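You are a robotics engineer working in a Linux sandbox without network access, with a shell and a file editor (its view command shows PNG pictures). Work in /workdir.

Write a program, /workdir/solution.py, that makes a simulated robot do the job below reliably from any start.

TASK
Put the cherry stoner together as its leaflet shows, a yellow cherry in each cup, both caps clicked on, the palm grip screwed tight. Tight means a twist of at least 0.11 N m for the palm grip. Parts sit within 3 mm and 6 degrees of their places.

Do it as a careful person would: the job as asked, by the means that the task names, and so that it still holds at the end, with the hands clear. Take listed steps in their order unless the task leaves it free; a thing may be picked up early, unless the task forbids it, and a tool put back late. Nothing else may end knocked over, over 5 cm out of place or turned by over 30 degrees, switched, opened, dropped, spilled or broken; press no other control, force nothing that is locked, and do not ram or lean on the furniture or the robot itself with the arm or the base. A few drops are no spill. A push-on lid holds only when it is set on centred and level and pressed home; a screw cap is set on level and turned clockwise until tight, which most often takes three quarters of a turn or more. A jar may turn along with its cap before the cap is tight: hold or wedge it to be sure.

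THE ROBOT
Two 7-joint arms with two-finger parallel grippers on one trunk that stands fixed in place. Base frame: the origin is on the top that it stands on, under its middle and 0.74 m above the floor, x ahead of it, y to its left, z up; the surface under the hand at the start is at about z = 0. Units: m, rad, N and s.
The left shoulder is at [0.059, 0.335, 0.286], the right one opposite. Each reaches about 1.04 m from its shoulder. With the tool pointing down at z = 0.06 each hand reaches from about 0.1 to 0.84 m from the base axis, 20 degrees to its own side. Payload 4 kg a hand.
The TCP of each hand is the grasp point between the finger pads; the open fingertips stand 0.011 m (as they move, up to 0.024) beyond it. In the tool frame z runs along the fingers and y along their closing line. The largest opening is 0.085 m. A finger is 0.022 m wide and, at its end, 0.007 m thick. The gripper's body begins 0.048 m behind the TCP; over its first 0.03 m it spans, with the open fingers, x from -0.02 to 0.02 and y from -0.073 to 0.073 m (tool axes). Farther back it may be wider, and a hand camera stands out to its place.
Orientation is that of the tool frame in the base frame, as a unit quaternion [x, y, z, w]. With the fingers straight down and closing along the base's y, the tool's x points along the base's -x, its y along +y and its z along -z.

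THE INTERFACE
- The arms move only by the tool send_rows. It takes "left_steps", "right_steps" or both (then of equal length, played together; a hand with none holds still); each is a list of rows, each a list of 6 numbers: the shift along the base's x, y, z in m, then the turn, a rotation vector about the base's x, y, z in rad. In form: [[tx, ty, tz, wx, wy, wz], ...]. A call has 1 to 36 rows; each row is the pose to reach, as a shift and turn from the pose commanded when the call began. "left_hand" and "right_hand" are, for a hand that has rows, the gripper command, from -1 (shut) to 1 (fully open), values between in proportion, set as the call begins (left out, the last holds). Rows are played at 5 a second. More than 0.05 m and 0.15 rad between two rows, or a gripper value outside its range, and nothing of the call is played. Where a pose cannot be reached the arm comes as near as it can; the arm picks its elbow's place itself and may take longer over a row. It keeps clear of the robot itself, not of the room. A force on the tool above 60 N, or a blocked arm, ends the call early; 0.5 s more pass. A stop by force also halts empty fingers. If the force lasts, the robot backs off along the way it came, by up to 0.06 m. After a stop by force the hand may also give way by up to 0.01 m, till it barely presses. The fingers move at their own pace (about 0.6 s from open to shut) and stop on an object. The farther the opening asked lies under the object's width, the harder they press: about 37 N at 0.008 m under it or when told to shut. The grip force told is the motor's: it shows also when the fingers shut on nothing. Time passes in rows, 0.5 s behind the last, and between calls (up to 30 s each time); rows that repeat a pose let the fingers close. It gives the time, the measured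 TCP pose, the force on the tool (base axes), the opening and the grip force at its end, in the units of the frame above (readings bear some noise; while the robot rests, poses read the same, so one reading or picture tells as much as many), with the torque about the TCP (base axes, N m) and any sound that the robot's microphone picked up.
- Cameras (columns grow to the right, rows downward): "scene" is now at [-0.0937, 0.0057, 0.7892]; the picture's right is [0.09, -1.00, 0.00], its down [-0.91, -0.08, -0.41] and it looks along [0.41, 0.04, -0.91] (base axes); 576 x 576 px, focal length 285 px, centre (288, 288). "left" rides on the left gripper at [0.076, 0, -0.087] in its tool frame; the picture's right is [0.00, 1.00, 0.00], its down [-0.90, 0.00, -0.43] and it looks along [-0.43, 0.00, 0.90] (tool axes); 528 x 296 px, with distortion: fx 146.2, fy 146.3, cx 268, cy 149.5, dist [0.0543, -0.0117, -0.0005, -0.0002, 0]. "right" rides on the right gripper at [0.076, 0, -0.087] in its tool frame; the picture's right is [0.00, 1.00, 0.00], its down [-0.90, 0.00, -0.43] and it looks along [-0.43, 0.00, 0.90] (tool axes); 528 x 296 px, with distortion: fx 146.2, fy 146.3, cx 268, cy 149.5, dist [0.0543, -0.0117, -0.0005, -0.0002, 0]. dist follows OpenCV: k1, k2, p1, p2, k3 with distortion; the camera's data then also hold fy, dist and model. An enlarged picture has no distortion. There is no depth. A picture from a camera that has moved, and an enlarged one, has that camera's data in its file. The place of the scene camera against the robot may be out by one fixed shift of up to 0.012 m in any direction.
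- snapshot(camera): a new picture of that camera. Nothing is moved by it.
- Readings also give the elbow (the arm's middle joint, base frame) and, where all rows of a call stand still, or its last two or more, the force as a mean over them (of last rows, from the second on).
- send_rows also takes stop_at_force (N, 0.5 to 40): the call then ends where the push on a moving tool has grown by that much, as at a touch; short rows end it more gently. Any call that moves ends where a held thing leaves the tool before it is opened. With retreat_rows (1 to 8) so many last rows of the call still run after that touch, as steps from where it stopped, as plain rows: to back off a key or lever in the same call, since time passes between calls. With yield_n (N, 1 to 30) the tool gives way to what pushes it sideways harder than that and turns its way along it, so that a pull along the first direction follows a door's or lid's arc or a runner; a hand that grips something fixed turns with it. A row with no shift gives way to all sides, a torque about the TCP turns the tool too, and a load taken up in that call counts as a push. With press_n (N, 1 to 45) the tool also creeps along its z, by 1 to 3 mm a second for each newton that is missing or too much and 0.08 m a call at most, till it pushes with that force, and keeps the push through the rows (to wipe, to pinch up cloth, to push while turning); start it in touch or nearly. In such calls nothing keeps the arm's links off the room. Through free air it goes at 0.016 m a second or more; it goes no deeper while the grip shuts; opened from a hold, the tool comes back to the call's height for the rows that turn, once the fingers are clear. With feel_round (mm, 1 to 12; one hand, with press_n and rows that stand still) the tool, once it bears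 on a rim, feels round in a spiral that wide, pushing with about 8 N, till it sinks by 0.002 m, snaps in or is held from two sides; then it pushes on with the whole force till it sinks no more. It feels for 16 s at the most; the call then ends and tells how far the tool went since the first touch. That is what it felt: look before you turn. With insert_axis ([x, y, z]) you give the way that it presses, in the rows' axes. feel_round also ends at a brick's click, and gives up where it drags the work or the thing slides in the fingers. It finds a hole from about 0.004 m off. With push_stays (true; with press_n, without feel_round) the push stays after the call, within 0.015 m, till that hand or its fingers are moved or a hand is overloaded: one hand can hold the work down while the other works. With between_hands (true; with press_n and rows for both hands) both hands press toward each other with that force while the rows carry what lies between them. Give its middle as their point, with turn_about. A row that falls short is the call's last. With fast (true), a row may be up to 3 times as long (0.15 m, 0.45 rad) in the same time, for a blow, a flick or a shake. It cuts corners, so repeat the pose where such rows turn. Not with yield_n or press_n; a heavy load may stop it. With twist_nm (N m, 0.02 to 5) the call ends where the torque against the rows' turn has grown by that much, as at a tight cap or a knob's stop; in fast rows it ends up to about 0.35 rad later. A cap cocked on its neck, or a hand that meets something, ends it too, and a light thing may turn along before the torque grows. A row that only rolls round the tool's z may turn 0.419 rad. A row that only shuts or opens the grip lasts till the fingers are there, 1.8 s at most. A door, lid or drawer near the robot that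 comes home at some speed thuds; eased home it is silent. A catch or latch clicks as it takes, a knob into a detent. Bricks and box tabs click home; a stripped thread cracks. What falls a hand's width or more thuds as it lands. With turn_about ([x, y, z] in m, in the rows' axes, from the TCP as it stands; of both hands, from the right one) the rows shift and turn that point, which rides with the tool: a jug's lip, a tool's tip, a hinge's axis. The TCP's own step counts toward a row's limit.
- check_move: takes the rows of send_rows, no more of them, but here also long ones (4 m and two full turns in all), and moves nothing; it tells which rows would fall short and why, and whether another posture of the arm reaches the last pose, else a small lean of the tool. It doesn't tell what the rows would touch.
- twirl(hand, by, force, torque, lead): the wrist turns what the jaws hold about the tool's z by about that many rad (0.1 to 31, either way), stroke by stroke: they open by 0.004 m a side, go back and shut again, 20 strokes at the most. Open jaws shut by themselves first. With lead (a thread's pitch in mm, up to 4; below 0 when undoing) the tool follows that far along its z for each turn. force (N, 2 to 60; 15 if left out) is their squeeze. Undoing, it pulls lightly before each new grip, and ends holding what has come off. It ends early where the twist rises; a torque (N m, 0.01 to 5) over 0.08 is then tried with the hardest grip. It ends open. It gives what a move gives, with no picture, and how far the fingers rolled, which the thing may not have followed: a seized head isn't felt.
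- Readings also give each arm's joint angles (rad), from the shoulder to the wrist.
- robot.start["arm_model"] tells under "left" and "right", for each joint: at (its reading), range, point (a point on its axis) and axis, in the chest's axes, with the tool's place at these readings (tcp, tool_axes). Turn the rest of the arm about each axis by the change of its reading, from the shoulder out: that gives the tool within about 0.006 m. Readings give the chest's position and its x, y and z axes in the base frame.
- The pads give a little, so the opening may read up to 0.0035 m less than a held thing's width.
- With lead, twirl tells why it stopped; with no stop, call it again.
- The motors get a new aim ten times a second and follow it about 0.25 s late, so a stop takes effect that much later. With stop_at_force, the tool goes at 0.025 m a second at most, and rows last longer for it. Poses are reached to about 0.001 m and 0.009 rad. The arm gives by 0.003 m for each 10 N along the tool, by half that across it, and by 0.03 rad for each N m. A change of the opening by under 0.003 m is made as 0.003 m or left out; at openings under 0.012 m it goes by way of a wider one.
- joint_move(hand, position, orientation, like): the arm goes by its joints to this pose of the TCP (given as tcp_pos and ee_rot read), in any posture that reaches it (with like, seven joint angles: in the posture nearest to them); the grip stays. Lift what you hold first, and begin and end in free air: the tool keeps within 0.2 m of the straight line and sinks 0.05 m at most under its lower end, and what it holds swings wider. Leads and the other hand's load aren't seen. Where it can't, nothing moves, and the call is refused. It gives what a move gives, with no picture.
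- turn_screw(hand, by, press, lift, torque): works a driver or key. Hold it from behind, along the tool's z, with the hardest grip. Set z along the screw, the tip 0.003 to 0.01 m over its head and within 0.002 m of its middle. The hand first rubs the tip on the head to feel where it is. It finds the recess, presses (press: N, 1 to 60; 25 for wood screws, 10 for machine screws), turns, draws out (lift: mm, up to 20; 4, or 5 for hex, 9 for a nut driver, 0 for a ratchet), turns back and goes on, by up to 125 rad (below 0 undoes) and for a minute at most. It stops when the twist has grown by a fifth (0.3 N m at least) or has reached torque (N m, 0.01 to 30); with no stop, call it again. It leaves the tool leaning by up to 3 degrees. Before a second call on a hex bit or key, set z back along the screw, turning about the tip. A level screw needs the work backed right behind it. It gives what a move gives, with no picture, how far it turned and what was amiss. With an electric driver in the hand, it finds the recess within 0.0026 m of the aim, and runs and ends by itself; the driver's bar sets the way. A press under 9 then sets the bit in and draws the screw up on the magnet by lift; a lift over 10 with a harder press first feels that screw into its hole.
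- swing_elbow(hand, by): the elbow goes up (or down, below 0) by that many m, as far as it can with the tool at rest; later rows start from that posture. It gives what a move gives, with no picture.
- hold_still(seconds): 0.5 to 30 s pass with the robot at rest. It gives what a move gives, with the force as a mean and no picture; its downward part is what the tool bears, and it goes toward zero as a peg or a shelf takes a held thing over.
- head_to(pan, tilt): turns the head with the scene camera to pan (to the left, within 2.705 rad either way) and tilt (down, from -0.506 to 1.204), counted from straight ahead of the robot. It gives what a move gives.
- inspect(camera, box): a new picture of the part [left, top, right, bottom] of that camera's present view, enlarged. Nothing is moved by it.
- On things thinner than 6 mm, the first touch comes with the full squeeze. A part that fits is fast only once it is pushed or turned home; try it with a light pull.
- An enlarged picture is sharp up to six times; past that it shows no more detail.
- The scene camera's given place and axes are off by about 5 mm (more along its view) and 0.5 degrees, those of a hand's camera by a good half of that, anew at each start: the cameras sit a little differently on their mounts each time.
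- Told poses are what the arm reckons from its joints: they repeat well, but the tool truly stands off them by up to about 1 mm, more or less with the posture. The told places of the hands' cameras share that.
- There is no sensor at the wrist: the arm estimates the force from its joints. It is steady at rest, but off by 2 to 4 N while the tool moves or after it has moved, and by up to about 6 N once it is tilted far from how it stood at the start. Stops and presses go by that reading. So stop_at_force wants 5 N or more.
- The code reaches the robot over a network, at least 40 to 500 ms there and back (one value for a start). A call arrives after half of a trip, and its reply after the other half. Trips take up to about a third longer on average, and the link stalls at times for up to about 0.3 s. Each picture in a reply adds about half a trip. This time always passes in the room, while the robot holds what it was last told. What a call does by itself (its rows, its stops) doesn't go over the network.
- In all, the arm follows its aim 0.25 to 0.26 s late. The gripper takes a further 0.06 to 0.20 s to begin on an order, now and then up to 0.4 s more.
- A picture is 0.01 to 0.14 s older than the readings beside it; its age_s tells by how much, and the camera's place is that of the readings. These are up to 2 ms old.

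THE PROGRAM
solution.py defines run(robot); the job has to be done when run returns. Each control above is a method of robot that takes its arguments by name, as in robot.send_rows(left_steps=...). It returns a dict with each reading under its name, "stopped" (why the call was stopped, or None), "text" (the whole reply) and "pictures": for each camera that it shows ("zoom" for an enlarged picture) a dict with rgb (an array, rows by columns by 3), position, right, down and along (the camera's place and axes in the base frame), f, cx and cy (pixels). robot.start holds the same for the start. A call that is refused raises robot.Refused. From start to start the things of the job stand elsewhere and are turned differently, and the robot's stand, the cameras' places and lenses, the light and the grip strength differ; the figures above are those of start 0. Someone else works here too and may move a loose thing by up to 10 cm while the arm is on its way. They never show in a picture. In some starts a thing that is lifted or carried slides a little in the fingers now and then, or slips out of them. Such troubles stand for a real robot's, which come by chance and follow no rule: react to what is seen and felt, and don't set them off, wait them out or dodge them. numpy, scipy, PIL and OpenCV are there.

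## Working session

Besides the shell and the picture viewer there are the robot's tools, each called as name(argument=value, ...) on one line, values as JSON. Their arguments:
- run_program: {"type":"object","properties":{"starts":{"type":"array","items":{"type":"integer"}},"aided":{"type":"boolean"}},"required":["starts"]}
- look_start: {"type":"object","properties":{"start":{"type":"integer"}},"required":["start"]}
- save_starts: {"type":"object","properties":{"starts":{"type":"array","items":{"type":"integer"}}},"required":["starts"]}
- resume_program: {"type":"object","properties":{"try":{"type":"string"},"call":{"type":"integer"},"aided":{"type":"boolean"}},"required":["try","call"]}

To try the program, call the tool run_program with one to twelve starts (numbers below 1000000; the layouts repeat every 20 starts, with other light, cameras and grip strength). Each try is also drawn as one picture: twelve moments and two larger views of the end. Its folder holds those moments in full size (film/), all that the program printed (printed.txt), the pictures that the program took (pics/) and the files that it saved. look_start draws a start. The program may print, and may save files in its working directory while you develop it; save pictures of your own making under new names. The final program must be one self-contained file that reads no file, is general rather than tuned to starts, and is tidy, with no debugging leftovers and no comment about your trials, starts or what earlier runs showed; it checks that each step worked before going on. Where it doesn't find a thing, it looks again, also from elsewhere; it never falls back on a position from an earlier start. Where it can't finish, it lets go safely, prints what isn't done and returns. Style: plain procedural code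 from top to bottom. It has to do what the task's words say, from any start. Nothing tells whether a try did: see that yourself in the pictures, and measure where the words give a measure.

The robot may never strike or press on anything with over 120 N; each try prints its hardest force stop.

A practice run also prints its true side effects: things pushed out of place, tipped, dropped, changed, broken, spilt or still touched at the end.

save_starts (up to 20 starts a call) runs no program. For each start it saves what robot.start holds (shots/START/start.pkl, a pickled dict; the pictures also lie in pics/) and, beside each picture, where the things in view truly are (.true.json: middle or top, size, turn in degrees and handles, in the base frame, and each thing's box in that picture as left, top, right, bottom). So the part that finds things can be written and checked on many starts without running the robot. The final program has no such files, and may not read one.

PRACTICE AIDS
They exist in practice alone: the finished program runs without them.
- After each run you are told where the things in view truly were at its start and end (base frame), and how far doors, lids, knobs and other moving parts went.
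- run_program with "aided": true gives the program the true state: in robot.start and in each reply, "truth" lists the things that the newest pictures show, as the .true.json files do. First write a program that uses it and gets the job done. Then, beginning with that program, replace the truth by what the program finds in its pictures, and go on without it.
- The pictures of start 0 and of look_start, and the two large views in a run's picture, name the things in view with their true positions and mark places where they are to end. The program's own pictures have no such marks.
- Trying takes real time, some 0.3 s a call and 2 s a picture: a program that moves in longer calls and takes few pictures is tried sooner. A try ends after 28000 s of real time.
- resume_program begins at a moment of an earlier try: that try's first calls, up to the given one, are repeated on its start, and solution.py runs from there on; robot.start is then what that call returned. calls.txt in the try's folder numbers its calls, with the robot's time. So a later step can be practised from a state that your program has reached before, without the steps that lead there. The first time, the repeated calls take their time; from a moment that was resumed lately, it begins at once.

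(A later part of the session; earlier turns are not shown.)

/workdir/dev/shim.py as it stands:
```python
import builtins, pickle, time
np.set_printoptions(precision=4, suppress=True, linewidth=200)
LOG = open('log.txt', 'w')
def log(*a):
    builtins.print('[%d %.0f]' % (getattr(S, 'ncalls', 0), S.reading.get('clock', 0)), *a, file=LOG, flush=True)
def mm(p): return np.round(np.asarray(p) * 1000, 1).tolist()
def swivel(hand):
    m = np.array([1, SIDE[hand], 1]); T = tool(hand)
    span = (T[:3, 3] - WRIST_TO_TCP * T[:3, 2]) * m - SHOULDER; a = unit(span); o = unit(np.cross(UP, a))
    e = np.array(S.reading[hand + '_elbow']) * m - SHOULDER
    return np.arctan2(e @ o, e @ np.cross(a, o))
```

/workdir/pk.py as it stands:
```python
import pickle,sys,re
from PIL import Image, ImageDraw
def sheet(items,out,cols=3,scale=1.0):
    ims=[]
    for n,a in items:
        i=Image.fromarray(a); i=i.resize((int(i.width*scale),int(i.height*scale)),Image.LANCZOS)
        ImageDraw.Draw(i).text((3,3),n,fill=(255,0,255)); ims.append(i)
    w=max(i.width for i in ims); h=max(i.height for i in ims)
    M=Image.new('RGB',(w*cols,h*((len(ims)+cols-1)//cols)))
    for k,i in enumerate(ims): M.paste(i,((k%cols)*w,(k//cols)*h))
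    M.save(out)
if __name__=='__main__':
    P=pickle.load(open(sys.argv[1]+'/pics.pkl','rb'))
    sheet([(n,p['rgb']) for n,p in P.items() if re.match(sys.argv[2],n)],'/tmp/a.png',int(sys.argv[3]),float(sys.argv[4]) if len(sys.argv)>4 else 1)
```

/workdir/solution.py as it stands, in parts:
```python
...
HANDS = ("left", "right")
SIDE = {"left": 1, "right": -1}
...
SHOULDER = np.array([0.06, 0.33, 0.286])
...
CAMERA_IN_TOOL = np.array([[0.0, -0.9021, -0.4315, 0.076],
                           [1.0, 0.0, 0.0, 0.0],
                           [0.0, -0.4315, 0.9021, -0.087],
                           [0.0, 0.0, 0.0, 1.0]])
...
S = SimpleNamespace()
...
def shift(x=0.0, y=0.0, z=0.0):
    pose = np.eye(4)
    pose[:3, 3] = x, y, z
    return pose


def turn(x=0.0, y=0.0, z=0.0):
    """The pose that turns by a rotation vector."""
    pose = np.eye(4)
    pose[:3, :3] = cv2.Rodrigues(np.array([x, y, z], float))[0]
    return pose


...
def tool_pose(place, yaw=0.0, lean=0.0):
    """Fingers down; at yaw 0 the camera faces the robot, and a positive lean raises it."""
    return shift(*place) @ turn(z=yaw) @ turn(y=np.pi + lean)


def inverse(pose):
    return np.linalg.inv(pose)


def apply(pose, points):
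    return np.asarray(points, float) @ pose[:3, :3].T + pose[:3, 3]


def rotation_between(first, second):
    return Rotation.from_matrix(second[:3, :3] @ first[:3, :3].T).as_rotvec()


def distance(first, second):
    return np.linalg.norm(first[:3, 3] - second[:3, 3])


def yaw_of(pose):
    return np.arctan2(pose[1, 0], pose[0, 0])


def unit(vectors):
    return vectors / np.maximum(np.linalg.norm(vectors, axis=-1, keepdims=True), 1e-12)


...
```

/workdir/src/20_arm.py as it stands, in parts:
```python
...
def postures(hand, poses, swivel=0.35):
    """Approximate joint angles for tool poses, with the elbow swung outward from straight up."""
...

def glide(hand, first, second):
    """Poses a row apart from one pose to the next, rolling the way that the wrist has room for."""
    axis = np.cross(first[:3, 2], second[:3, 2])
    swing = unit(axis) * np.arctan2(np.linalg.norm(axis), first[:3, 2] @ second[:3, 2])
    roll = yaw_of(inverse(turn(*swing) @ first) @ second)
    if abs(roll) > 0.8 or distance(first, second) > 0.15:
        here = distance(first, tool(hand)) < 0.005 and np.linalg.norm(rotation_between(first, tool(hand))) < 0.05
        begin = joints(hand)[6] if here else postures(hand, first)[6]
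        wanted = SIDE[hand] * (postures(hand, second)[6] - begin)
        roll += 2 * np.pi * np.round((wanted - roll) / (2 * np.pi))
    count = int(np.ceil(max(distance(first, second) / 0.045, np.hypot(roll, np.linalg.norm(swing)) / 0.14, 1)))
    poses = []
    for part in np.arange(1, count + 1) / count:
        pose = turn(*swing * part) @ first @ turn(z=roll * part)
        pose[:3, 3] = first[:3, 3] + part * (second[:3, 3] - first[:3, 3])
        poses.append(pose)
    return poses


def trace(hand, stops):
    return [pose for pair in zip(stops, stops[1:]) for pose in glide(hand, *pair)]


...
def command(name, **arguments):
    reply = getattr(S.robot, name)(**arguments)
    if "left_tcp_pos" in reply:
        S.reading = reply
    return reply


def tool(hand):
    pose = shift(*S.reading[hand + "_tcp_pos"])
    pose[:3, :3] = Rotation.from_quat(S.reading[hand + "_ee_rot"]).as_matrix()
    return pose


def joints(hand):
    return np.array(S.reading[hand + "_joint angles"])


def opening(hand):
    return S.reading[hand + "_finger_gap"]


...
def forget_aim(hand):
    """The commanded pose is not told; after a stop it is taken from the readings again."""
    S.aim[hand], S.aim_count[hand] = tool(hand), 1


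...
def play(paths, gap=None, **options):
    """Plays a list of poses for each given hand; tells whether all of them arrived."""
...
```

View /tmp/a.png

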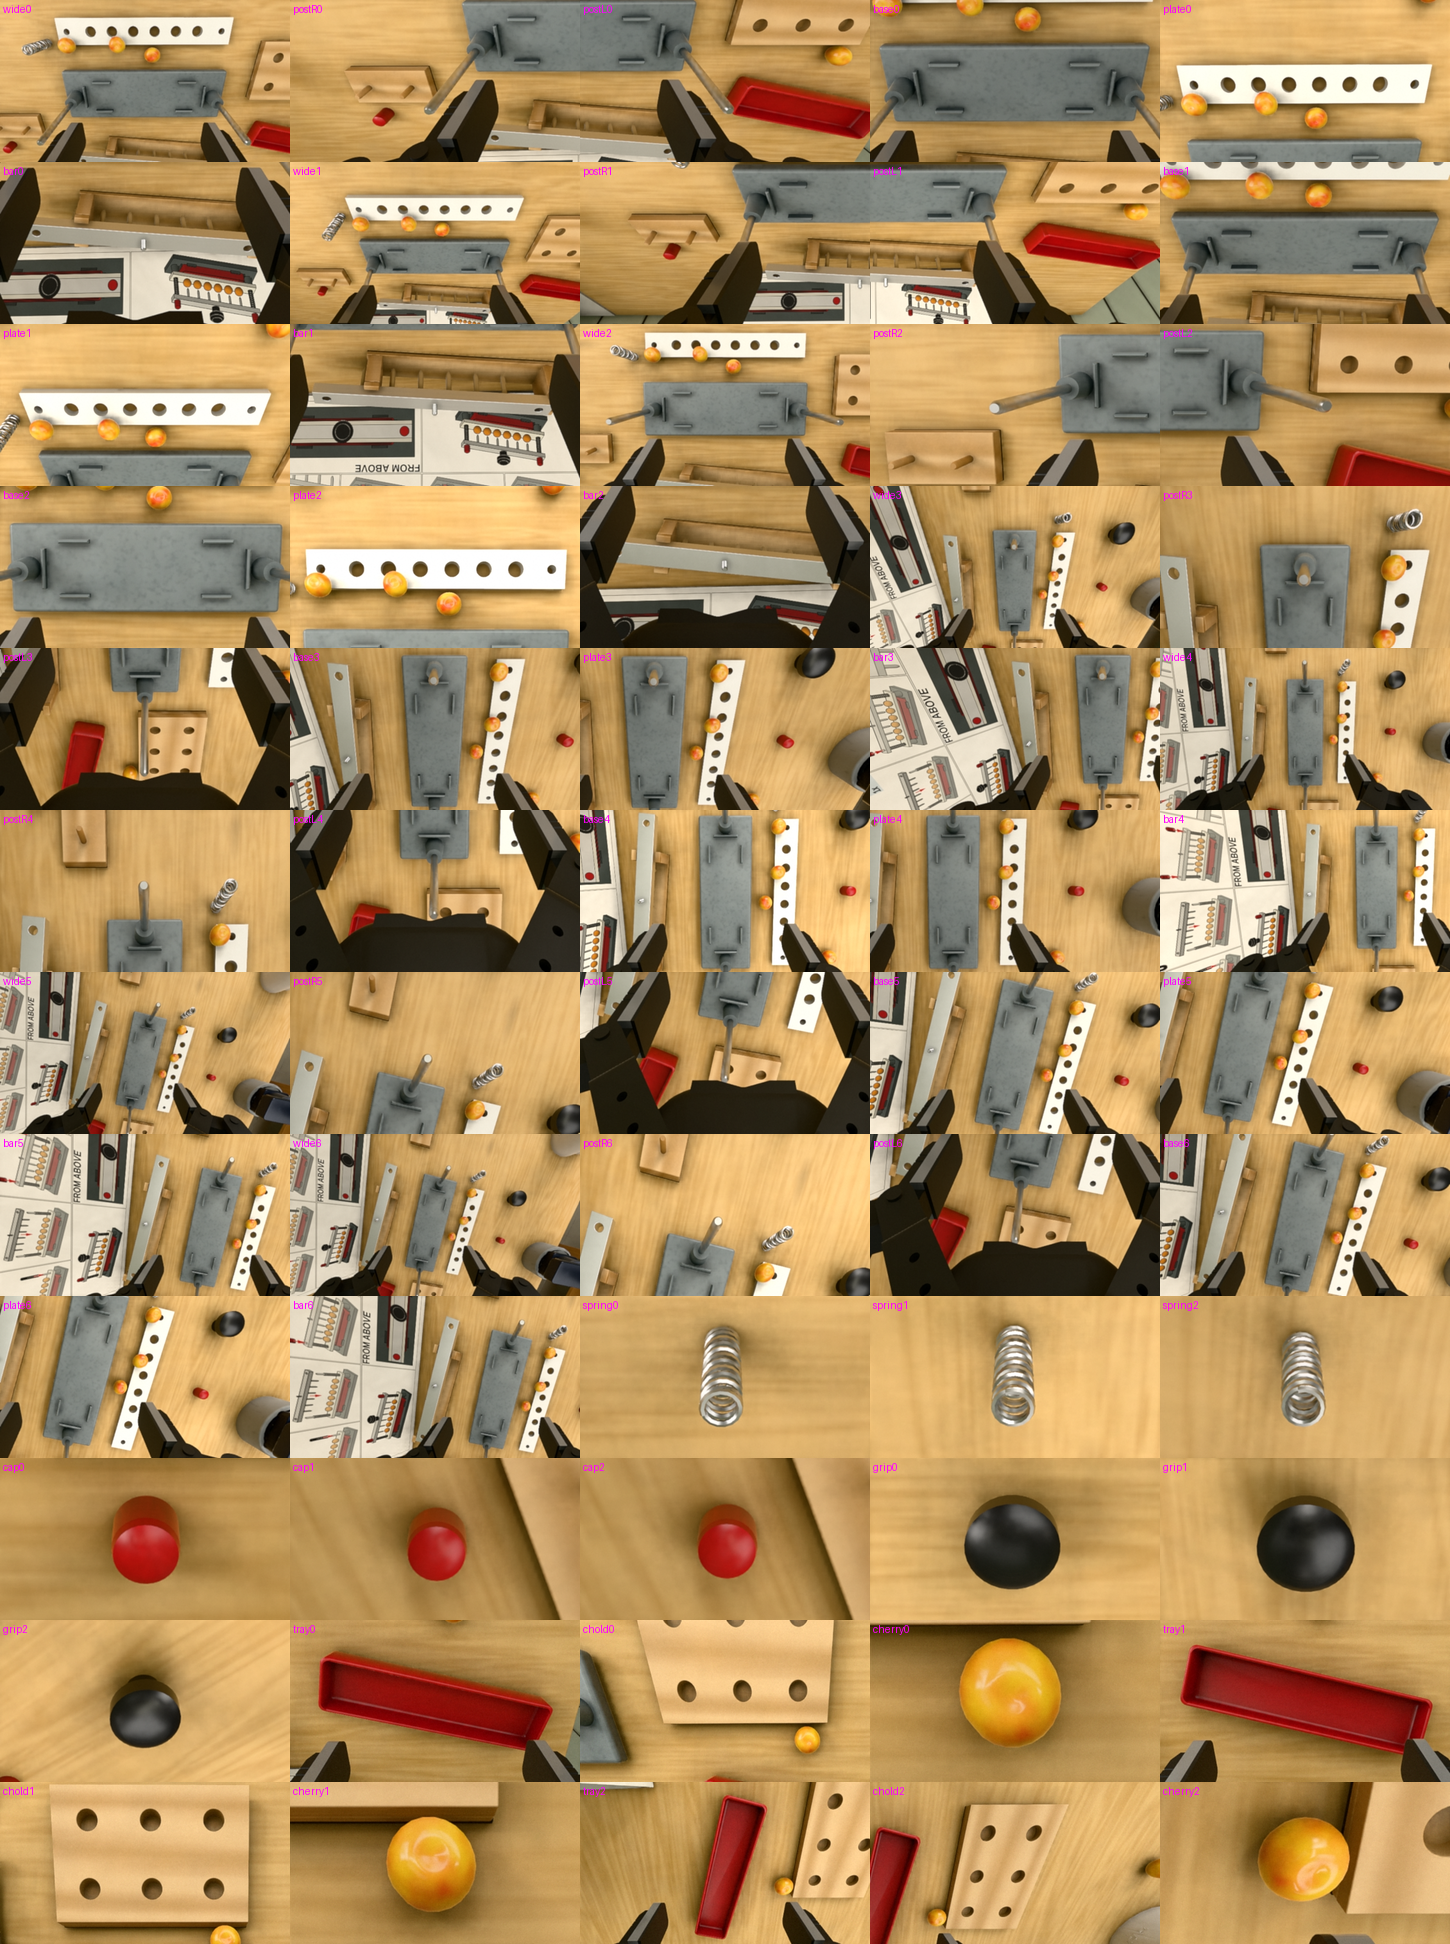

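```bash
cd /workdir && df -h . | tail -1; free -g | head -2; ls runs/007_start7 runs/007_start7/pics | head -40; ls runs/007_start7/pics | wc -l; f=$(ls runs/007_start7/pics/*zoom*.json | head -2); for x in $f; do echo $x; head -c 700 $x; echo; done; head -30 runs/007_start7/log.txt | cut -c1-220; head -12 runs/007_start7/calls.txt | cut -c1-200; cat runs/008_start7/log.txt | cut -c1-200 | head -50
```

```text
/dev/vda        252G  1.6G   80G   2% /
               total        used        free      shared  buff/cache   available
Mem:               3           0           3           0           0           3
runs/007_start7:
calls.txt
film
film.png
log.txt
pics
pics.pkl
printed.txt
solution.py

runs/007_start7/pics:
000_left.json
000_left.png
000_right.json
000_right.png
000_scene.json
000_scene.png
010_zoom.json
010_zoom.png
014_zoom.json
014_zoom.png
019_scene.json
019_scene.png
027_zoom.json
027_zoom.png
031_zoom.json
031_zoom.png
036_scene.json
036_scene.png
044_zoom.json
044_zoom.png
048_zoom.json
048_zoom.png
053_scene.json
053_scene.png
061_zoom.json
061_zoom.png
065_zoom.json
065_zoom.png
070_scene.json
90
runs/007_start7/pics/010_zoom.json
{"position": [0.4559, 0.3303, 0.2868], "right": [0.9652, 0.2614, 0.0058], "down": [0.2326, -0.8687, 0.4374], "along": [0.1193, -0.4209, -0.8993], "f": 409.5, "cx": 251.5, "cy": 74.0, "age_s": 0.033}
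runs/007_start7/pics/014_zoom.json
{"position": [-0.0968, 0.003, 0.7869], "right": [0.0465, -0.9989, 0.0], "down": [-0.9229, -0.0429, -0.3826], "along": [0.3822, 0.0178, -0.9239], "f": 2883.8, "cx": 138.5, "cy": 742.2, "age_s": 0.03}
 left [470.2 240.6 240.1] err [ -8.8 -18.4   0.1] F [0.0, -0.1, -0.4] gap 0.0624 0.1 None {'left hand out of reach, approached as far as the arm can': 'row 11 (row 11: joint 6, 7 at its end (1 is at the shoulder); short 
 left [470.2 241.4  48.3] err [ -8.8    -17.6     -0.3628] F [0.9, 1.5, -0.1] gap 0.0624 0.1 None {} 10.3
 left [471.  240.9  42.1] err [ -8.     -18.1     13.4372] F [-0.2, 0.8, 0.3] gap 0.0624 0.0 stopped in row 1 (left hand): the force on the tool changed by as much as was asked; the commanded pose now lies on the row's l
grip tray left [471.  240.5  46.1] err [ 0.  -0.4  4. ] F [0.4, 0.5, 1.5] gap 0.0403 0.4 stopped in row 1 (left hand): the held thing left the tool; the commanded pose is now the measured one {'stopped in row 1 (left han
lifted left [476.4 255.2 199.8] err [ -2.6  -3.8 -40.2] F [-0.3, -0.3, -0.5] gap 0.0403 0.1 None {'left hand out of reach, approached as far as the arm can': 'row 5 (row 5: joint 6, 7 at its end (1 is at the shoulder); s
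 left [354.9 -24.6 200.1] err [ -3.1  -4.6 -39.9] F [1.1, 1.2, -1.0] gap 0.0403 0.1 None {} 17.7
 left [354.5 -24.5  38.7] err [ -3.5  -4.5 -31.3] F [-3.1, 4.5, 20.5] gap 0.0429 4.5 None {} 19.8
down tray left [355.3 -24.6  39.8] err [-2.7 -4.6  9.8] F [0.0, 1.6, 7.0] gap 0.0376 0.9 stopped in row 1 (left hand): the force on the tool changed by as much as was asked; the commanded pose now lies on the row's line,
   truth [([0.477, 0.258, 0.012], 89.0, 0, [0.0, 0.024])]
 left [354.8 -24.2 237.8] err [-0.5  0.4 -2.2] F [0.5, 0.1, -0.3] gap 0.0604 0.0 None {} 25.2
 left [252.9 -18.9 238.1] err [-0.1  1.1 -1.9] F [1.6, -0.6, -1.0] gap 0.0525 0.0 None {} 26.3
 left [252.7 -19.5  41.9] err [-0.3     0.5    -2.2881] F [0.6, 1.4, 1.2] gap 0.0525 0.2 None {} 28.1
grip plate left [252.9 -20.1  23. ] err [-0.1    -0.1    -1.1881] F [-0.8, 0.1, 2.8] gap 0.038 22.0 None {} 30.5
lifted left [252.8 -19.1 238.4] err [-0.2  0.9 -1.6] F [-0.4, -0.4, -1.9] gap 0.038 21.4 None {} 32.1
 left [358.3 -18.9 237.7] err [ 0.3  1.1 -2.3] F [0.0, 1.6, -1.1] gap 0.038 21.8 None {} 33.5
 left [357.3 -19.7 168.1] err [-0.7  0.3 -1.9] F [-0.1, -0.2, -1.0] gap 0.038 21.7 None {} 34.5
down plate left [357.5 -19.9  66.7] err [-0.5  0.1 16.7] F [-0.4, -0.3, -0.2] gap 0.038 22.4 stopped in row 3 (left hand): the force on the tool changed by as much as was asked; the commanded pose now lies on the row's l
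   truth [([0.358, -0.02, 0.049], -90.0, 0, [0.044, 0.054])]
grip cherry left [412.8 204.3  29.3] err [-0.2    0.3   -0.247] F [0.3, 1.2, -0.2] gap 0.0231 2.3 None {} 50.0
lifted left [412.2 203.9 239.7] err [-0.8 -0.1 -0.3] F [1.4, 0.1, -0.4] gap 0.0231 1.8 None {} 51.8
down cherry left [ 358.5 -100.2   77.9] err [ 0.5 -0.2 12.9] F [-0.3, 1.5, 0.8] gap 0.0231 2.1 stopped in row 1 (left hand): the force on the tool changed by as much as was asked; the commanded pose now lies on the row's
   truth [([0.359, -0.1, 0.063], -178.0, 5, [0.05, 0.076]), ([0.286, 0.055, 0.012], 4.0, 0, [0.0, 0.024]), ([0.193, -0.054, 0.012], 171.0, 0, [0.0, 0.024]), ([0.143, 0.09, 0.012], 125.0, 0, [0.0, 0.024]), ([0.29, 0.35, 0
grip cherry left [285.2  55.7  29.1] err [-0.8    0.7   -0.447] F [0.0, 0.6, -0.7] gap 0.0228 4.7 None {} 68.0
lifted left [285.8  56.1 240.2] err [-0.2  1.1  0.2] F [0.1, 0.6, -1.8] gap 0.0228 5.0 None {} 69.6
down cherry left [358.4 -67.6  78.6] err [ 0.4  0.4 13.6] F [-0.3, 0.3, 0.2] gap 0.0228 4.9 stopped in row 1 (left hand): the force on the tool changed by as much as was asked; the commanded pose now lies on the row's li
   truth [([0.358, -0.1, 0.063], -178.0, 5, [0.05, 0.076]), ([0.358, -0.068, 0.063], -86.0, 2, [0.051, 0.075]), ([0.193, -0.054, 0.012], 171.0, 0, [0.0, 0.024]), ([0.143, 0.09, 0.012], 125.0, 0, [0.0, 0.024]), ([0.29, 0.
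grip cherry left [192.1 -53.6  29.8] err [-0.9    0.4    0.253] F [0.3, 0.0, -0.1] gap 0.0215 13.7 None {} 86.0
lifted left [192.3 -54.  241. ] err [-0.7  0.   1. ] F [1.3, 0.6, -0.8] gap 0.0215 14.2 None {} 87.6
down cherry left [357.5 -36.   79.3] err [-0.5  0.  14.3] F [-0.3, 0.7, -0.2] gap 0.0215 14.1 stopped in row 1 (left hand): the force on the tool changed by as much as was asked; the commanded pose now lies on the row's 
   truth [([0.358, -0.1, 0.063], -178.0, 5, [0.05, 0.076]), ([0.358, -0.068, 0.063], -86.0, 2, [0.051, 0.075]), ([0.358, -0.036, 0.063], 171.0, 9, [0.048, 0.077]), ([0.143, 0.09, 0.012], 125.0, 0, [0.0, 0.024]), ([0.29, 
1 4.3 s send_rows
2 5.5 s send_rows
3 8.6 s send_rows
4 10.3 s send_rows
5 11.9 s send_rows
6 13.8 s send_rows
7 15.4 s send_rows
8 15.5 s inspect
9 17.7 s send_rows
10 19.8 s send_rows
11 19.9 s inspect
12 21.0 s send_rows
[0 0] left [ 0.059  0.29  -0.515  1.48   0.143  1.41   2.564] [ 0.0082  0.2823 -0.5854  1.4956  0.1566  1.4107  2.5433] 0.20423726249872773
[0 0] right [ 0.012  0.367 -0.695  1.407  0.234  1.452  2.44 ] [-0.0334  0.3578 -0.7584  1.4258  0.2436  1.4558  2.4204] 0.31814676567398675
[0 4] park True [-0.716 -0.04   0.361  1.534  0.014  1.639  2.648] [-2.649   0.202  -1.8474  1.5255  0.1971  1.666   2.3868] 0.044632750288438355
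[0 8] park True [-0.86  -0.03   0.222  1.525  0.01   1.642  2.656] [-2.6258  0.2017 -1.8286  1.5211  0.2019  1.6704  2.3861] 0.030545442886177887
[0 12] left [322.9, -1.6, 220.0] True True sw -1.30 [-1.459 -0.991 -1.4    1.684 -0.972  1.651 -0.182] [ 0.37  0.44 -0.77  1.71  0.34  1.12 -1.49]
[0 17] left [358.0, 0.0, 220.0] True True sw -0.85 [-1.595 -0.733 -1.813  1.618 -0.724  1.377  1.443] [ 0.36  0.48 -0.71  1.64  0.34  1.14  0.42]
[0 20] left [290.3, 364.3, 220.0] True True sw 0.01 [-1.524  0.007 -0.834  2.262 -0.443  1.04   2.108] [-2.2   0.26 -1.77  2.29 -0.19  0.92  1.7 ]
[0 22] left [358.0, 0.0, 220.0] True True sw -0.83 [-1.597 -0.717 -1.834  1.62  -0.705  1.358  1.428] [ 0.36  0.48 -0.71  1.64  0.34  1.14  0.42]
[0 28] left [247.9, -134.4, 220.0] True True sw -0.99 [-1.34  -0.862 -1.796  1.414 -0.831  1.503 -1.283] [ 0.83  0.58 -0.6   1.44  0.33  1.22 -2.25]
[0 30] left [358.0, 0.0, 220.0] True True sw -1.06 [-1.562 -0.855 -1.623  1.618 -0.86   1.499 -1.578] [ 0.36  0.48 -0.71  1.64  0.34  1.14 -2.73]
[0 36] left [449.0, 389.5, 220.0] False True sw -0.49 [-3.058 -0.593 -2.334  1.583 -0.586  1.543  2.829] [-0.78  0.55 -0.64  1.6  -0.01  1.31  2.16]
[0 39] left [358.0, 0.0, 220.0] True True sw -0.52 [-1.756 -0.548 -2.213  1.618 -0.461  1.213  1.208] [ 0.36  0.48 -0.71  1.64  0.34  1.14  0.42]
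[0 42] left [283.9, 20.6, 220.0] True True sw -0.27 [-2.143 -0.515 -2.683  1.588 -0.4    1.468  2.801] [ 0.34  0.55 -0.64  1.6   0.02  1.36  2.28]
[0 45] left [358.0, 0.0, 220.0] True True sw -0.53 [-1.754 -0.55  -2.203  1.618 -0.468  1.218  1.22 ] [ 0.36  0.48 -0.71  1.64  0.34  1.14  0.42]
[0 47] left [411.6, -25.1, 220.0] True True sw -0.46 [-1.983 -0.607 -2.431  1.426 -0.405  1.258  1.955] [ 0.43  0.58 -0.6   1.45  0.33  1.22  1.3 ]
[0 54] left [358.0, 0.0, 220.0] False True sw -1.21 [-1.555 -0.951 -1.499  1.62  -0.948  1.599 -1.51 ] [ 0.36  0.48 -0.71  1.64  0.34  1.14 -2.73]
[0 56] left [257.6, 288.0, 220.0] True True sw -0.79 [-1.442 -0.541 -1.033  2.274 -0.492  1.208 -0.782] [-1.77  0.28 -2.23  2.3   0.26  1.03 -2.07]
[0 58] left [358.0, 0.0, 220.0] True True sw -1.20 [-1.559 -0.948 -1.511  1.611 -0.939  1.597 -1.518] [ 0.36  0.48 -0.71  1.64  0.34  1.14 -2.73]
[0 65] left [303.1, 14.3, 220.0] False True sw -0.32 [-1.988 -0.358 -2.346  1.916 -0.73   1.143  2.051] [-0.08  0.38 -0.91  1.94 -0.11  0.85  1.35]
[0 66] left [358.0, 0.0, 220.0] True True sw -0.56 [-1.731 -0.565 -2.157  1.618 -0.494  1.23   1.246] [ 0.36  0.48 -0.71  1.64  0.34  1.14  0.42]
[0 71] jump True [-2.484  0.22  -1.667  1.492  0.22   1.665  2.403] 0.36288803013570026
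[0 75] right [424.5, -92.2, 220.0] True True sw -1.23 [-1.798 -0.955 -1.471  1.648 -0.948  1.607  0.061] [ 0.08  0.46 -0.73  1.67  0.34  1.13 -1.19]
[0 78] right [358.0, 0.0, 220.0] True True sw -1.45 [-1.576 -1.096 -1.321  1.613 -1.07   1.77  -1.41 ] [ 0.36  0.48 -0.71  1.64  0.34  1.14 -2.73]
[0 79] right [432.1, -103.0, 220.0] True True sw -1.34 [-1.845 -1.026 -1.395  1.639 -1.009  1.693 -1.098] [ 0.05  0.46 -0.73  1.67  0.34  1.13 -2.39]
[0 85] right [358.0, 0.0, 220.0] True True sw -0.69 [-1.655 -0.634 -1.995  1.618 -0.599  1.286  1.333] [ 0.36  0.48 -0.71  1.64  0.34  1.14  0.42]
[0 87] right [348.9, -362.6, 220.0] True True sw -0.01 [-1.447 -0.009 -0.888  2.276 -0.548  0.833  1.644] [-2.08  0.26 -1.81  2.3  -0.14  0.69  1.11]
[0 90] right [358.0, 0.0, 220.0] True True sw -0.70 [-1.649 -0.644 -1.984  1.611 -0.599  1.295  1.335] [ 0.36  0.48 -0.71  1.64  0.34  1.14  0.42]
[0 94] right [402.3, -389.7, 220.0] True True sw -0.86 [-2.354 -0.656 -1.559  1.916 -0.684  1.309  0.738] [-0.99  0.33 -1.05  1.94  0.33  1.06 -0.47]
[0 98] right [358.0, 0.0, 220.0] True True sw -0.69 [-1.653 -0.635 -1.99   1.621 -0.602  1.285  1.339] [ 0.36  0.48 -0.71  1.64  0.34  1.14  0.42]
[0 101] right [193.1, -146.4, 220.0] True True sw 0.11 [-1.08   0.122 -2.051  2.225  0.129  0.974  1.738] [-0.81  0.26 -2.    2.25  0.28  1.02  1.43]
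[0 108] right [358.0, 0.0, 220.0] False True sw -1.27 [-1.559 -0.988 -1.454  1.614 -0.977  1.641 -1.485] [ 0.36  0.48 -0.71  1.64  0.34  1.14 -2.73]
[0 111] right [279.5, -361.0, 220.0] True True sw -0.17 [-1.258 -0.138 -0.969  2.232 -0.133  0.997  0.784] [-1.94  0.26 -2.05  2.26  0.27  1.03  0.15]
[0 115] right [358.0, 0.0, 220.0] True True sw -1.25 [-1.56  -0.974 -1.477  1.613 -0.967  1.628 -1.496] [ 0.36  0.48 -0.71  1.64  0.34  1.14 -2.73]
[0 120] right [296.8, 7.6, 220.0] True True sw -0.36 [-1.578 -0.307 -2.059  2.053 -0.819  0.876  1.511] [-0.15  0.32 -1.13  2.07  0.11  0.59  0.53]
[0 122] right [358.0, 0.0, 220.0] True True sw -0.65 [-1.674 -0.614 -2.037  1.618 -0.567  1.271  1.307] [ 0.36  0.48 -0.71  1.64  0.34  1.14  0.42]
[0 127] right [305.1, -154.7, 220.0] True True sw -1.24 [-1.518 -0.887 -1.211  2.04  -0.813  1.532 -0.668] [-0.48  0.28 -1.34  2.07  0.32  1.03 -2.21]
[0 128] right [358.0, 0.0, 220.0] True True sw -1.46 [-1.581 -1.107 -1.312  1.607 -1.075  1.784 -1.407] [ 0.36  0.48 -0.71  1.64  0.34  1.14 -2.73]
[0 140] jump True [-2.475  0.223 -1.665  1.491  0.223  1.669  2.405] 0.3659930089625939
```

```bash
cd /workdir && python3 pk.py runs/005_start7 '(hand|pads)' 3 1.0; cat dev/e3.py
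```

```text
def shot(h,box,name):
    z=call('inspect',camera=h,box=box)['pictures']['zoom']; z['cam']=h
    z['tools']={k:pose(k) for k in('left','right')}; z['gaps']={k:S['r'][k+'_finger_gap'] for k in('left','right')}
    PICS[name]=z; pickle.dump(PICS,open('pics.pkl','wb'))
def run(robot):
    S['robot']=robot; S['r']=robot.start
    move('left',[0.3,0.45,0.3],down())
    C=[0.25,-0.2,0]
    for i,(yaw,tilt,d) in enumerate([(0,0,0.34),(0,0,0.22),(-90,0,0.22),(-90,0,0.34),(-180,0,0.34),(-180,0,0.22),(-135,20,0.25),(-45,-20,0.3)]):
        view('right',C,d,yaw-0.1,tilt,ang=12)
        shot('right',[136,20,400,168],f'cal{i}')
        shot('right',[180,70,356,168],f'cas{i}')
        if i in(0,3,4,7):
            zoom('right',[0.253,-0.02,0.01],[0.03,0.14,0],f'plate{i}')
            zoom('right',[0.358,-0.135,0.07],[0.04,0.04,0.07],f'postR{i}')
    move('right',[0.35,-0.05,0.25],down())
    # left hand looks sideways at the right one
    R=Rot.from_euler('x',-65,degrees=True).as_matrix()@down(-90)
    move('left',[0.35,0.3,0.3],down(-90))
    move('left',[0.35,0.2,0.28],R)
    print(S['r']['text'])
    for yaw in (0,-90):
        for g in (0.085,0.04,0.015):
            move('right',[0.35,-0.05,0.25],down(yaw),grip=g,hold=3)
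            shot('left',[100,0,436,200],f'hand{yaw}_{g}')
            if yaw==-90: shot('right',[180,150,356,250],f'pads{g}')
```

View /tmp/a.png

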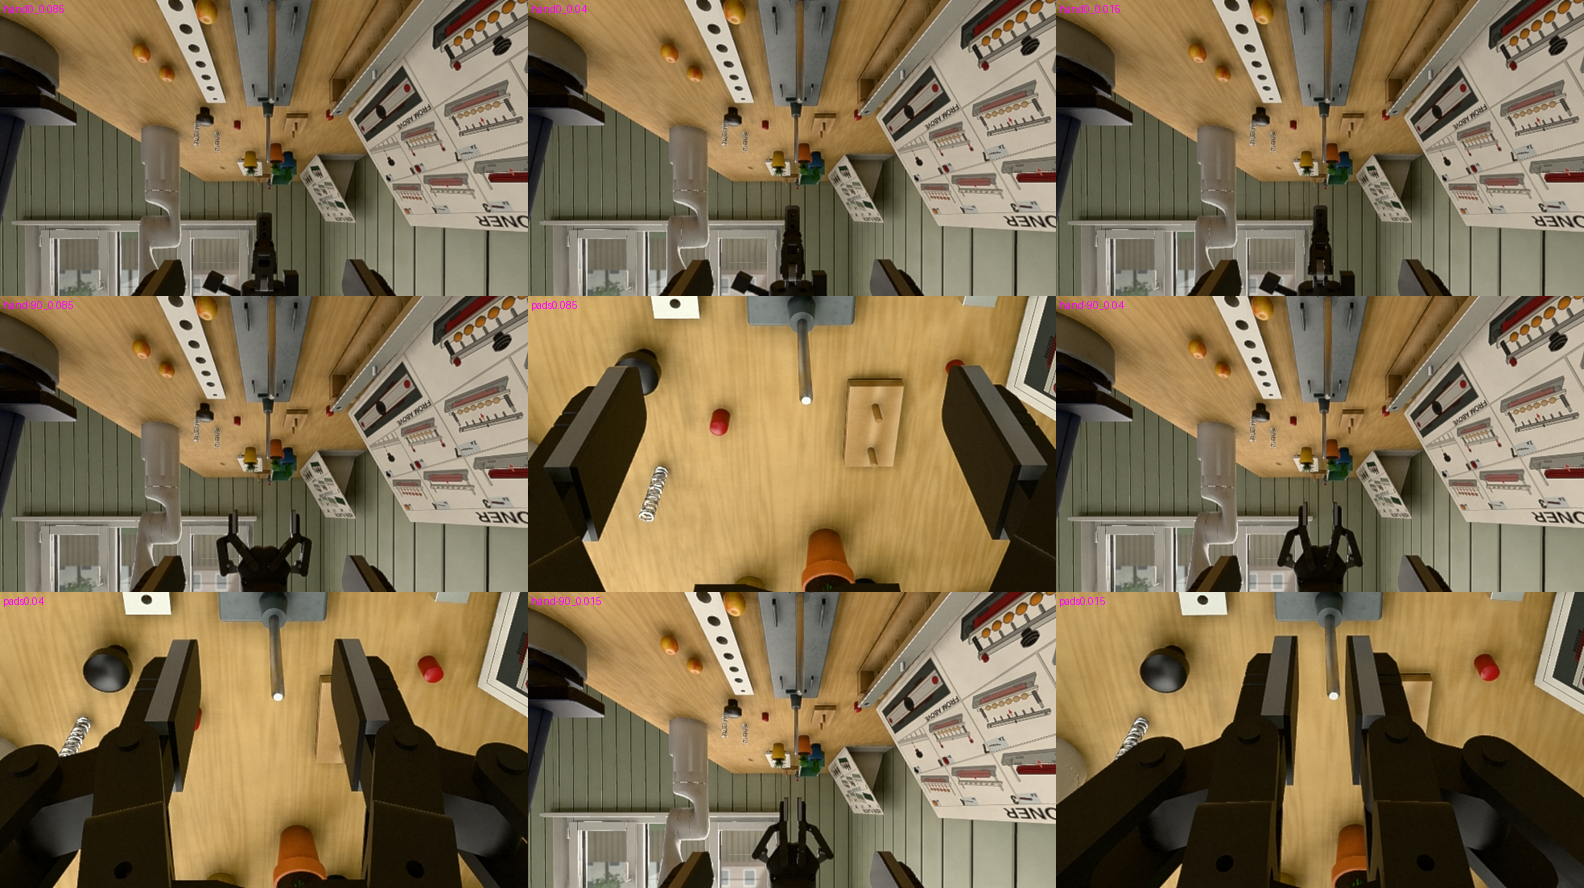

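```bash
cd /workdir && python3 - <<'E'
import re
s=open('src/20_arm.py').read()
old=s[s.index('def glide('):s.index('def trace(')]
new='''def shoulder_place(hand):
    return SHOULDER[:2] * [1, SIDE[hand]]


def glide(hand, first, second):
    """Poses a row apart from one pose to the next.

    The tool rolls the way that the wrist has room for, and a long move bends round the shoulder.
    """
    axis = np.cross(first[:3, 2], second[:3, 2])
    swing = unit(axis) * np.arctan2(np.linalg.norm(axis), first[:3, 2] @ second[:3, 2])
    roll = yaw_of(inverse(turn(*swing) @ first) @ second)
    far = distance(first, second) > 0.15
    if abs(roll) > 0.8 or far:
        here = distance(first, tool(hand)) < 0.005 and np.linalg.norm(rotation_between(first, tool(hand))) < 0.05
        begin = joints(hand)[6] if here else postures(hand, first)[6]
        wanted = SIDE[hand] * (postures(hand, second)[6] - begin)
        roll += 2 * np.pi * np.round((wanted - roll) / (2 * np.pi))
    line = np.linspace(first[:3, 3], second[:3, 3], 21)
    if far:
        spokes = line[:, :2] - shoulder_place(hand)
        radii = np.linalg.norm(spokes, axis=1, keepdims=True)
        line[:, :2] += unit(spokes) * np.clip(min(radii[0, 0], radii[-1, 0], 0.44) - radii, 0, None)
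    length = 20 * np.linalg.norm(np.diff(line, axis=0), axis=1).max()
    count = int(np.ceil(max(length / 0.047, np.hypot(roll, np.linalg.norm(swing)) / 0.14, 1)))
    poses = []
    for part in np.arange(1, count + 1) / count:
        pose = turn(*swing * part) @ first @ turn(z=roll * part)
        pose[:3, 3] = [np.interp(20 * part, range(21), line[:, axis]) for axis in range(3)]
        poses.append(pose)
    return poses


'''
open('src/20_arm.py','w').write(s.replace(old,new))
E
cat > src/30_pictures.py <<'E'
# ---------------------------------------------------------------- pictures

def camera_frame(data):
    pose = shift(*data["position"])
    pose[:3, :3] = Rotation.from_matrix(np.column_stack([data["right"], data["down"], data["along"]])).as_matrix()
    return pose


def enlarge(camera, box):
    """An enlarged picture, with the camera's told pose and the grippers that it may show."""
    data = command("inspect", camera=camera, box=[int(edge) for edge in box])["pictures"]["zoom"]
    return SimpleNamespace(camera=camera, rgb=np.asarray(data["rgb"]), told=camera_frame(data), f=data["f"],
                           centre=np.array([data["cx"], data["cy"]]) - 0.5,
                           grippers={hand: (tool(hand), opening(hand)) for hand in HANDS})


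def photograph(camera, points):
    """An enlarged picture that takes in these points as far as the camera sees them, or None."""
    lens = S.lens[camera]
    told = camera_frame(lens) if camera == "scene" else tool(camera) @ CAMERA_IN_TOOL
    local = apply(inverse(told @ S.mount[camera]), points)
    rays = np.clip(local[:, :2] / np.maximum(local[:, 2:], 0.01), -1.6, 1.6)
    square = (rays**2).sum(1, keepdims=True)
    k1, k2 = lens.get("dist", (0, 0))[:2]
    pixels = rays * (1 + k1 * square + k2 * square**2) * lens["f"] + [lens["cx"], lens["cy"]]
    size = np.shape(lens["rgb"])[1::-1]
    low, high = np.clip(pixels.min(0), 0, size), np.clip(pixels.max(0) + 1, 0, size)
    return enlarge(camera, [*low, *high]) if (high - low).min() > 12 else None


def box_corners(centre, half):
    return np.asarray(centre) + np.array(list(itertools.product((-1, 1), repeat=3))) * half


E
cat > dev/e7.py <<'E'
def home(hand):
    return tool_pose([0.445, SIDE[hand] * 0.60, 0.33], SIDE[hand] * 0.6)
def both(goals):
    ok = play({h: trace(h, [S.aim[h], g]) + [g] for h, g in goals.items()}, gap=0.085)
    for h in goals: log(h, ok, mm(tool(h)[:3,3]), 'sw %.2f' % swivel(h), joints(h))
def run(robot):
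    S.robot, S.reading, S.aim, S.aim_count = robot, robot.start, {}, {}
    S.lens = robot.start['pictures']; S.mount = {c: np.eye(4) for c in S.lens}
    for h in HANDS: forget_aim(h)
    truth = {}
    def note(r):
        for t in r.get('truth', []): truth[(t['name'], tuple(t['centre']))] = t
    inspect = robot.inspect
    class R:
        def __getattr__(self, n): return getattr(robot, n)
        def inspect(self, **k):
            r = inspect(**k); note(r); return r
    S.robot = R(); note(robot.start)
    views = []
    both({h: shift(z=max(0, 0.32 - tool(h)[2, 3])) @ S.aim[h] for h in HANDS})
    both({h: home(h) for h in HANDS})
    views.append([photograph('scene', box_corners([x, y, 0], [0.19, 0.19, 0])) for x in (0.17, 0.5) for y in (-0.48, -0.16, 0.16, 0.48)])
    wide = command('snapshot', camera='scene')['pictures']['scene']
    yb = [t['centre'][1] for t in truth.values() if t['name'] == 'stoner base'][0]
    for x, y, z, yaw, lean in ((0.46, 0.36, 0.31, 0, 15), (0.42, 0.25, 0.24, 90, 0), (0.41, 0.17, 0.24, 180, 0), (0.42, 0.2, 0.31, 235, -12)):
        both({h: tool_pose([x, yb + SIDE[h] * y, z], SIDE[h] * np.radians(yaw), np.radians(lean)) for h in HANDS})
        for h in HANDS:
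            views.append([enlarge(h, [u, v, u + 212, v + 119]) for u in (64, 260) for v in (0, 100)])
    pickle.dump(dict(views=views, truth=list(truth.values()), wide=wide, start=robot.start), open('survey.pkl', 'wb'))
E
cat src/*.py dev/shim.py dev/e7.py > solution.py; python3 -c "import solution"; rm -f log.txt
```

```text
(no output)
```

run_program(starts=[0,6], aided=true)

```text
start 0: the program crashed; ended at 8 s after 11 calls; force stops 0; side effects: none; picture: runs/009_start0/film.png
truly, at the start (base frame, m): stone tray middle [0.463, 0.284, 0.012], turned -103.0 degrees; cup plate middle [0.253, -0.02, 0.005], turned -90.0 degrees; yellow cherry middle [0.288, -0.007, 0.012], turned -93.0 degrees; yellow cherry middle [0.383, 0.297, 0.012], turned -138.0 degrees; yellow cherry middle [0.27, -0.06, 0.022], turned 40.0 degrees; yellow cherry middle [0.123, 0.23, 0.012], turned 119.0 degrees; yellow cherry middle [0.271, -0.134, 0.022], turned 75.0 degrees; yellow cherry middle [0.17, 0.094, 0.012], turned -156.0 degrees; return spring middle [0.283, -0.334, 0.028], turned -68.0 degrees; return spring middle [0.271, -0.173, 0.028], turned -133.0 degrees; punch bar middle [0.486, -0.016, 0.037], turned 84.0 degrees; post cap middle [0.142, -0.027, 0.01], turned -132.0 degrees; post cap middle [0.48, -0.299, 0.01], turned 25.0 degrees; palm grip middle [0.149, -0.148, 0.017], turned 62.0 degrees; cherry holder middle [0.318, 0.24, 0.007], turned -90.0 degrees; punch bar holder middle [0.49, 0.015, 0.023], turned -96.0 degrees
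truly, at the end (base frame, m): stone tray middle [0.463, 0.284, 0.012], turned -103.0 degrees; cup plate middle [0.253, -0.02, 0.005], turned -90.0 degrees; yellow cherry middle [0.288, -0.007, 0.012], turned -93.0 degrees; yellow cherry middle [0.383, 0.297, 0.012], turned -138.0 degrees; yellow cherry middle [0.27, -0.06, 0.022], turned 40.0 degrees; yellow cherry middle [0.123, 0.23, 0.012], turned 119.0 degrees; yellow cherry middle [0.271, -0.134, 0.022], turned 75.0 degrees; yellow cherry middle [0.17, 0.094, 0.012], turned -156.0 degrees; return spring middle [0.283, -0.334, 0.028], turned -68.0 degrees; return spring middle [0.271, -0.173, 0.028], turned -133.0 degrees; punch bar middle [0.486, -0.016, 0.037], turned 84.0 degrees; post cap middle [0.142, -0.027, 0.01], turned -132.0 degrees; post cap middle [0.48, -0.299, 0.01], turned 25.0 degrees; palm grip middle [0.149, -0.148, 0.017], turned 62.0 degrees; blue chive pot middle [0.438, -0.535, 0.057], turned -90.0 degrees; yellow thyme pot middle [0.298, -0.53, 0.044], turned -90.0 degrees
Traceback (most recent call last):
  File "solution.py", line 330, in run
    yb = [t['centre'][1] for t in truth.values() if t['name'] == 'stoner base'][0]
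         ~~~~~~~~~~~~~~~~~~~~~~~~~~~~~~~~~~~~~~~~~~~~~~~~~~~~~~~~~~~~~~~~~~~~~~^^^
IndexError: list index out of range

start 6: the program ran to its end; ended at 38 s after 47 calls; force stops 0; side effects: none; picture: runs/009_start6/film.png
truly, at the start (base frame, m): stone tray middle [0.435, 0.452, 0.012], turned -104.0 degrees; cup plate middle [0.171, 0.287, 0.005], turned -85.0 degrees; yellow cherry middle [0.253, 0.138, 0.012], turned -111.0 degrees; yellow cherry middle [0.506, 0.312, 0.012], turned -7.0 degrees; yellow cherry middle [0.187, 0.523, 0.012], turned 148.0 degrees; return spring middle [0.497, -0.075, 0.028], turned -104.0 degrees; return spring middle [0.4, 0.023, 0.028], turned 92.0 degrees; punch bar middle [0.478, 0.133, 0.037], turned -83.0 degrees; post cap middle [0.32, -0.05, 0.01], turned 58.0 degrees; post cap middle [0.09, 0.118, 0.01], turned 85.0 degrees; palm grip middle [0.147, 0.071, 0.017], turned -68.0 degrees; cherry holder middle [0.318, 0.44, 0.007], turned -90.0 degrees; stoner base middle [0.358, 0.18, 0.068], turned -90.0 degrees; punch bar holder middle [0.478, 0.133, 0.023], turned -83.0 degrees; spring holder middle [0.428, -0.07, 0.016], turned -90.0 degrees; cherry stoner leaflet middle [0.647, 0.155, 0.133], turned -91.0 degrees
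truly, at the end (base frame, m): stone tray middle [0.435, 0.452, 0.012], turned -104.0 degrees; cup plate middle [0.171, 0.287, 0.005], turned -85.0 degrees; yellow cherry middle [0.127, 0.551, 0.012], turned 46.0 degrees; yellow cherry middle [0.15, 0.405, 0.022], turned 69.0 degrees; yellow cherry middle [0.119, 0.482, 0.012], turned -52.0 degrees; yellow cherry middle [0.253, 0.138, 0.012], turned -111.0 degrees; yellow cherry middle [0.506, 0.312, 0.012], turned -7.0 degrees; yellow cherry middle [0.187, 0.523, 0.012], turned 148.0 degrees; return spring middle [0.497, -0.075, 0.028], turned -104.0 degrees; return spring middle [0.4, 0.023, 0.028], turned 92.0 degrees; punch bar middle [0.478, 0.133, 0.037], turned -83.0 degrees; post cap middle [0.32, -0.05, 0.01], turned 58.0 degrees; post cap middle [0.09, 0.118, 0.01], turned 85.0 degrees; palm grip middle [0.147, 0.071, 0.017], turned -68.0 degrees; spring holder middle [0.428, -0.07, 0.016], turned -90.0 degrees; cherry holder middle [0.318, 0.44, 0.007], turned -90.0 degrees
```

```bash
cd /workdir; ls runs; for d in runs/009* runs/010*; do cat $d/log.txt; done
```

```text
002_start0
003_start0
004_start0
005_start7
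006_start7
007_start7
008_start7
009_start0
009_start6
[0 1] left True [425.4, 173.7, 319.8] sw 0.30 [-0.192  0.307 -0.799  1.552  0.223  1.377  2.513]
[0 1] right True [429.9, -162.4, 319.3] sw 0.32 [-0.152  0.33  -0.796  1.525  0.237  1.386  2.482]
[0 5] left True [444.7, 599.7, 329.9] sw 0.25 [-0.899  0.426 -0.459  1.29   0.183  1.47   3.   ]
[0 5] right True [444.7, -600.3, 330.0] sw 0.26 [-0.908  0.428 -0.466  1.286  0.183  1.471  3.002]
[0 1] left True [407.3, 515.5, 320.1] sw -0.10 [-0.133  0.211  0.454  1.593 -0.094  1.358 -2.545]
[0 1] right True [372.0, 55.4, 320.3] sw 0.03 [ 0.885  0.45  -0.002  1.232  0.002  1.459  2.253]
[0 6] left True [445.0, 600.2, 329.5] sw -0.26 [-0.234  0.41   0.597  1.323 -0.225  1.471 -2.93 ]
[0 6] right True [444.8, -600.8, 330.2] sw 0.16 [-0.798  0.403 -0.288  1.295  0.113  1.459  3.063]
[0 12] left True [460.2, 540.2, 310.6] sw -0.25 [-0.164  0.546  0.459  1.178 -0.087  1.686 -2.552]
[0 12] right True [460.5, -180.0, 309.7] sw 0.36 [-0.016  0.543 -0.571  1.237  0.159  1.67   2.623]
[0 23] left True [419.9, 430.1, 239.9] sw 0.20 [-0.745  0.279 -0.592  1.813  0.169  1.096  1.667]
[0 23] right True [420.8, -70.3, 240.3] sw 0.13 [ 0.45   0.394 -0.246  1.6    0.103  1.155  0.853]
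[0 29] left True [410.2, 350.1, 240.1] sw 0.10 [-0.361  0.199 -0.356  1.883  0.079  1.073 -0.028]
[0 29] right True [410.1, 9.7, 239.6] sw -0.03 [ 0.838  0.476  0.113  1.456 -0.058  1.213 -0.721]
[0 35] left True [419.9, 380.1, 309.7] sw 0.08 [-0.377  0.264 -0.164  1.569 -0.096  1.47  -0.728]
[0 35] right True [420.1, -20.5, 309.9] sw -0.11 [ 0.756  0.405  0.281  1.368 -0.318  1.417 -1.401]cat: 'runs/010*/log.txt': No such file or directory
```

```bash
cd /workdir && python3 - <<'E'
s=open('dev/e7.py').read()
s=s.replace("SIDE[hand] * 0.6)","SIDE[hand] * 2.0)")
s=s.replace("yb = [t['centre'][1] for t in truth.values() if t['name'] == 'stoner base'][0]",
 "yb = {0.516: 0.18, 0.591: 0.18, 0.427: 0.08, 0.29: 0.08, 0.291: 0.08}.get(round(robot.start['left_tcp_pos'][1], 3), -0.02); log('yb', yb)")
s=s.replace("for v in (0, 100)])","for v in (0, 100)])\n            if yaw in (0, 180): note(command('snapshot', camera=h))")
s=s.replace("wide = command('snapshot', camera='scene')['pictures']['scene']","wide = command('snapshot', camera='scene'); note(wide); wide = wide['pictures']['scene']")
open('dev/e7.py','w').write(s)
E
cat src/*.py dev/shim.py dev/e7.py > solution.py
```

```text
(no output)
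```

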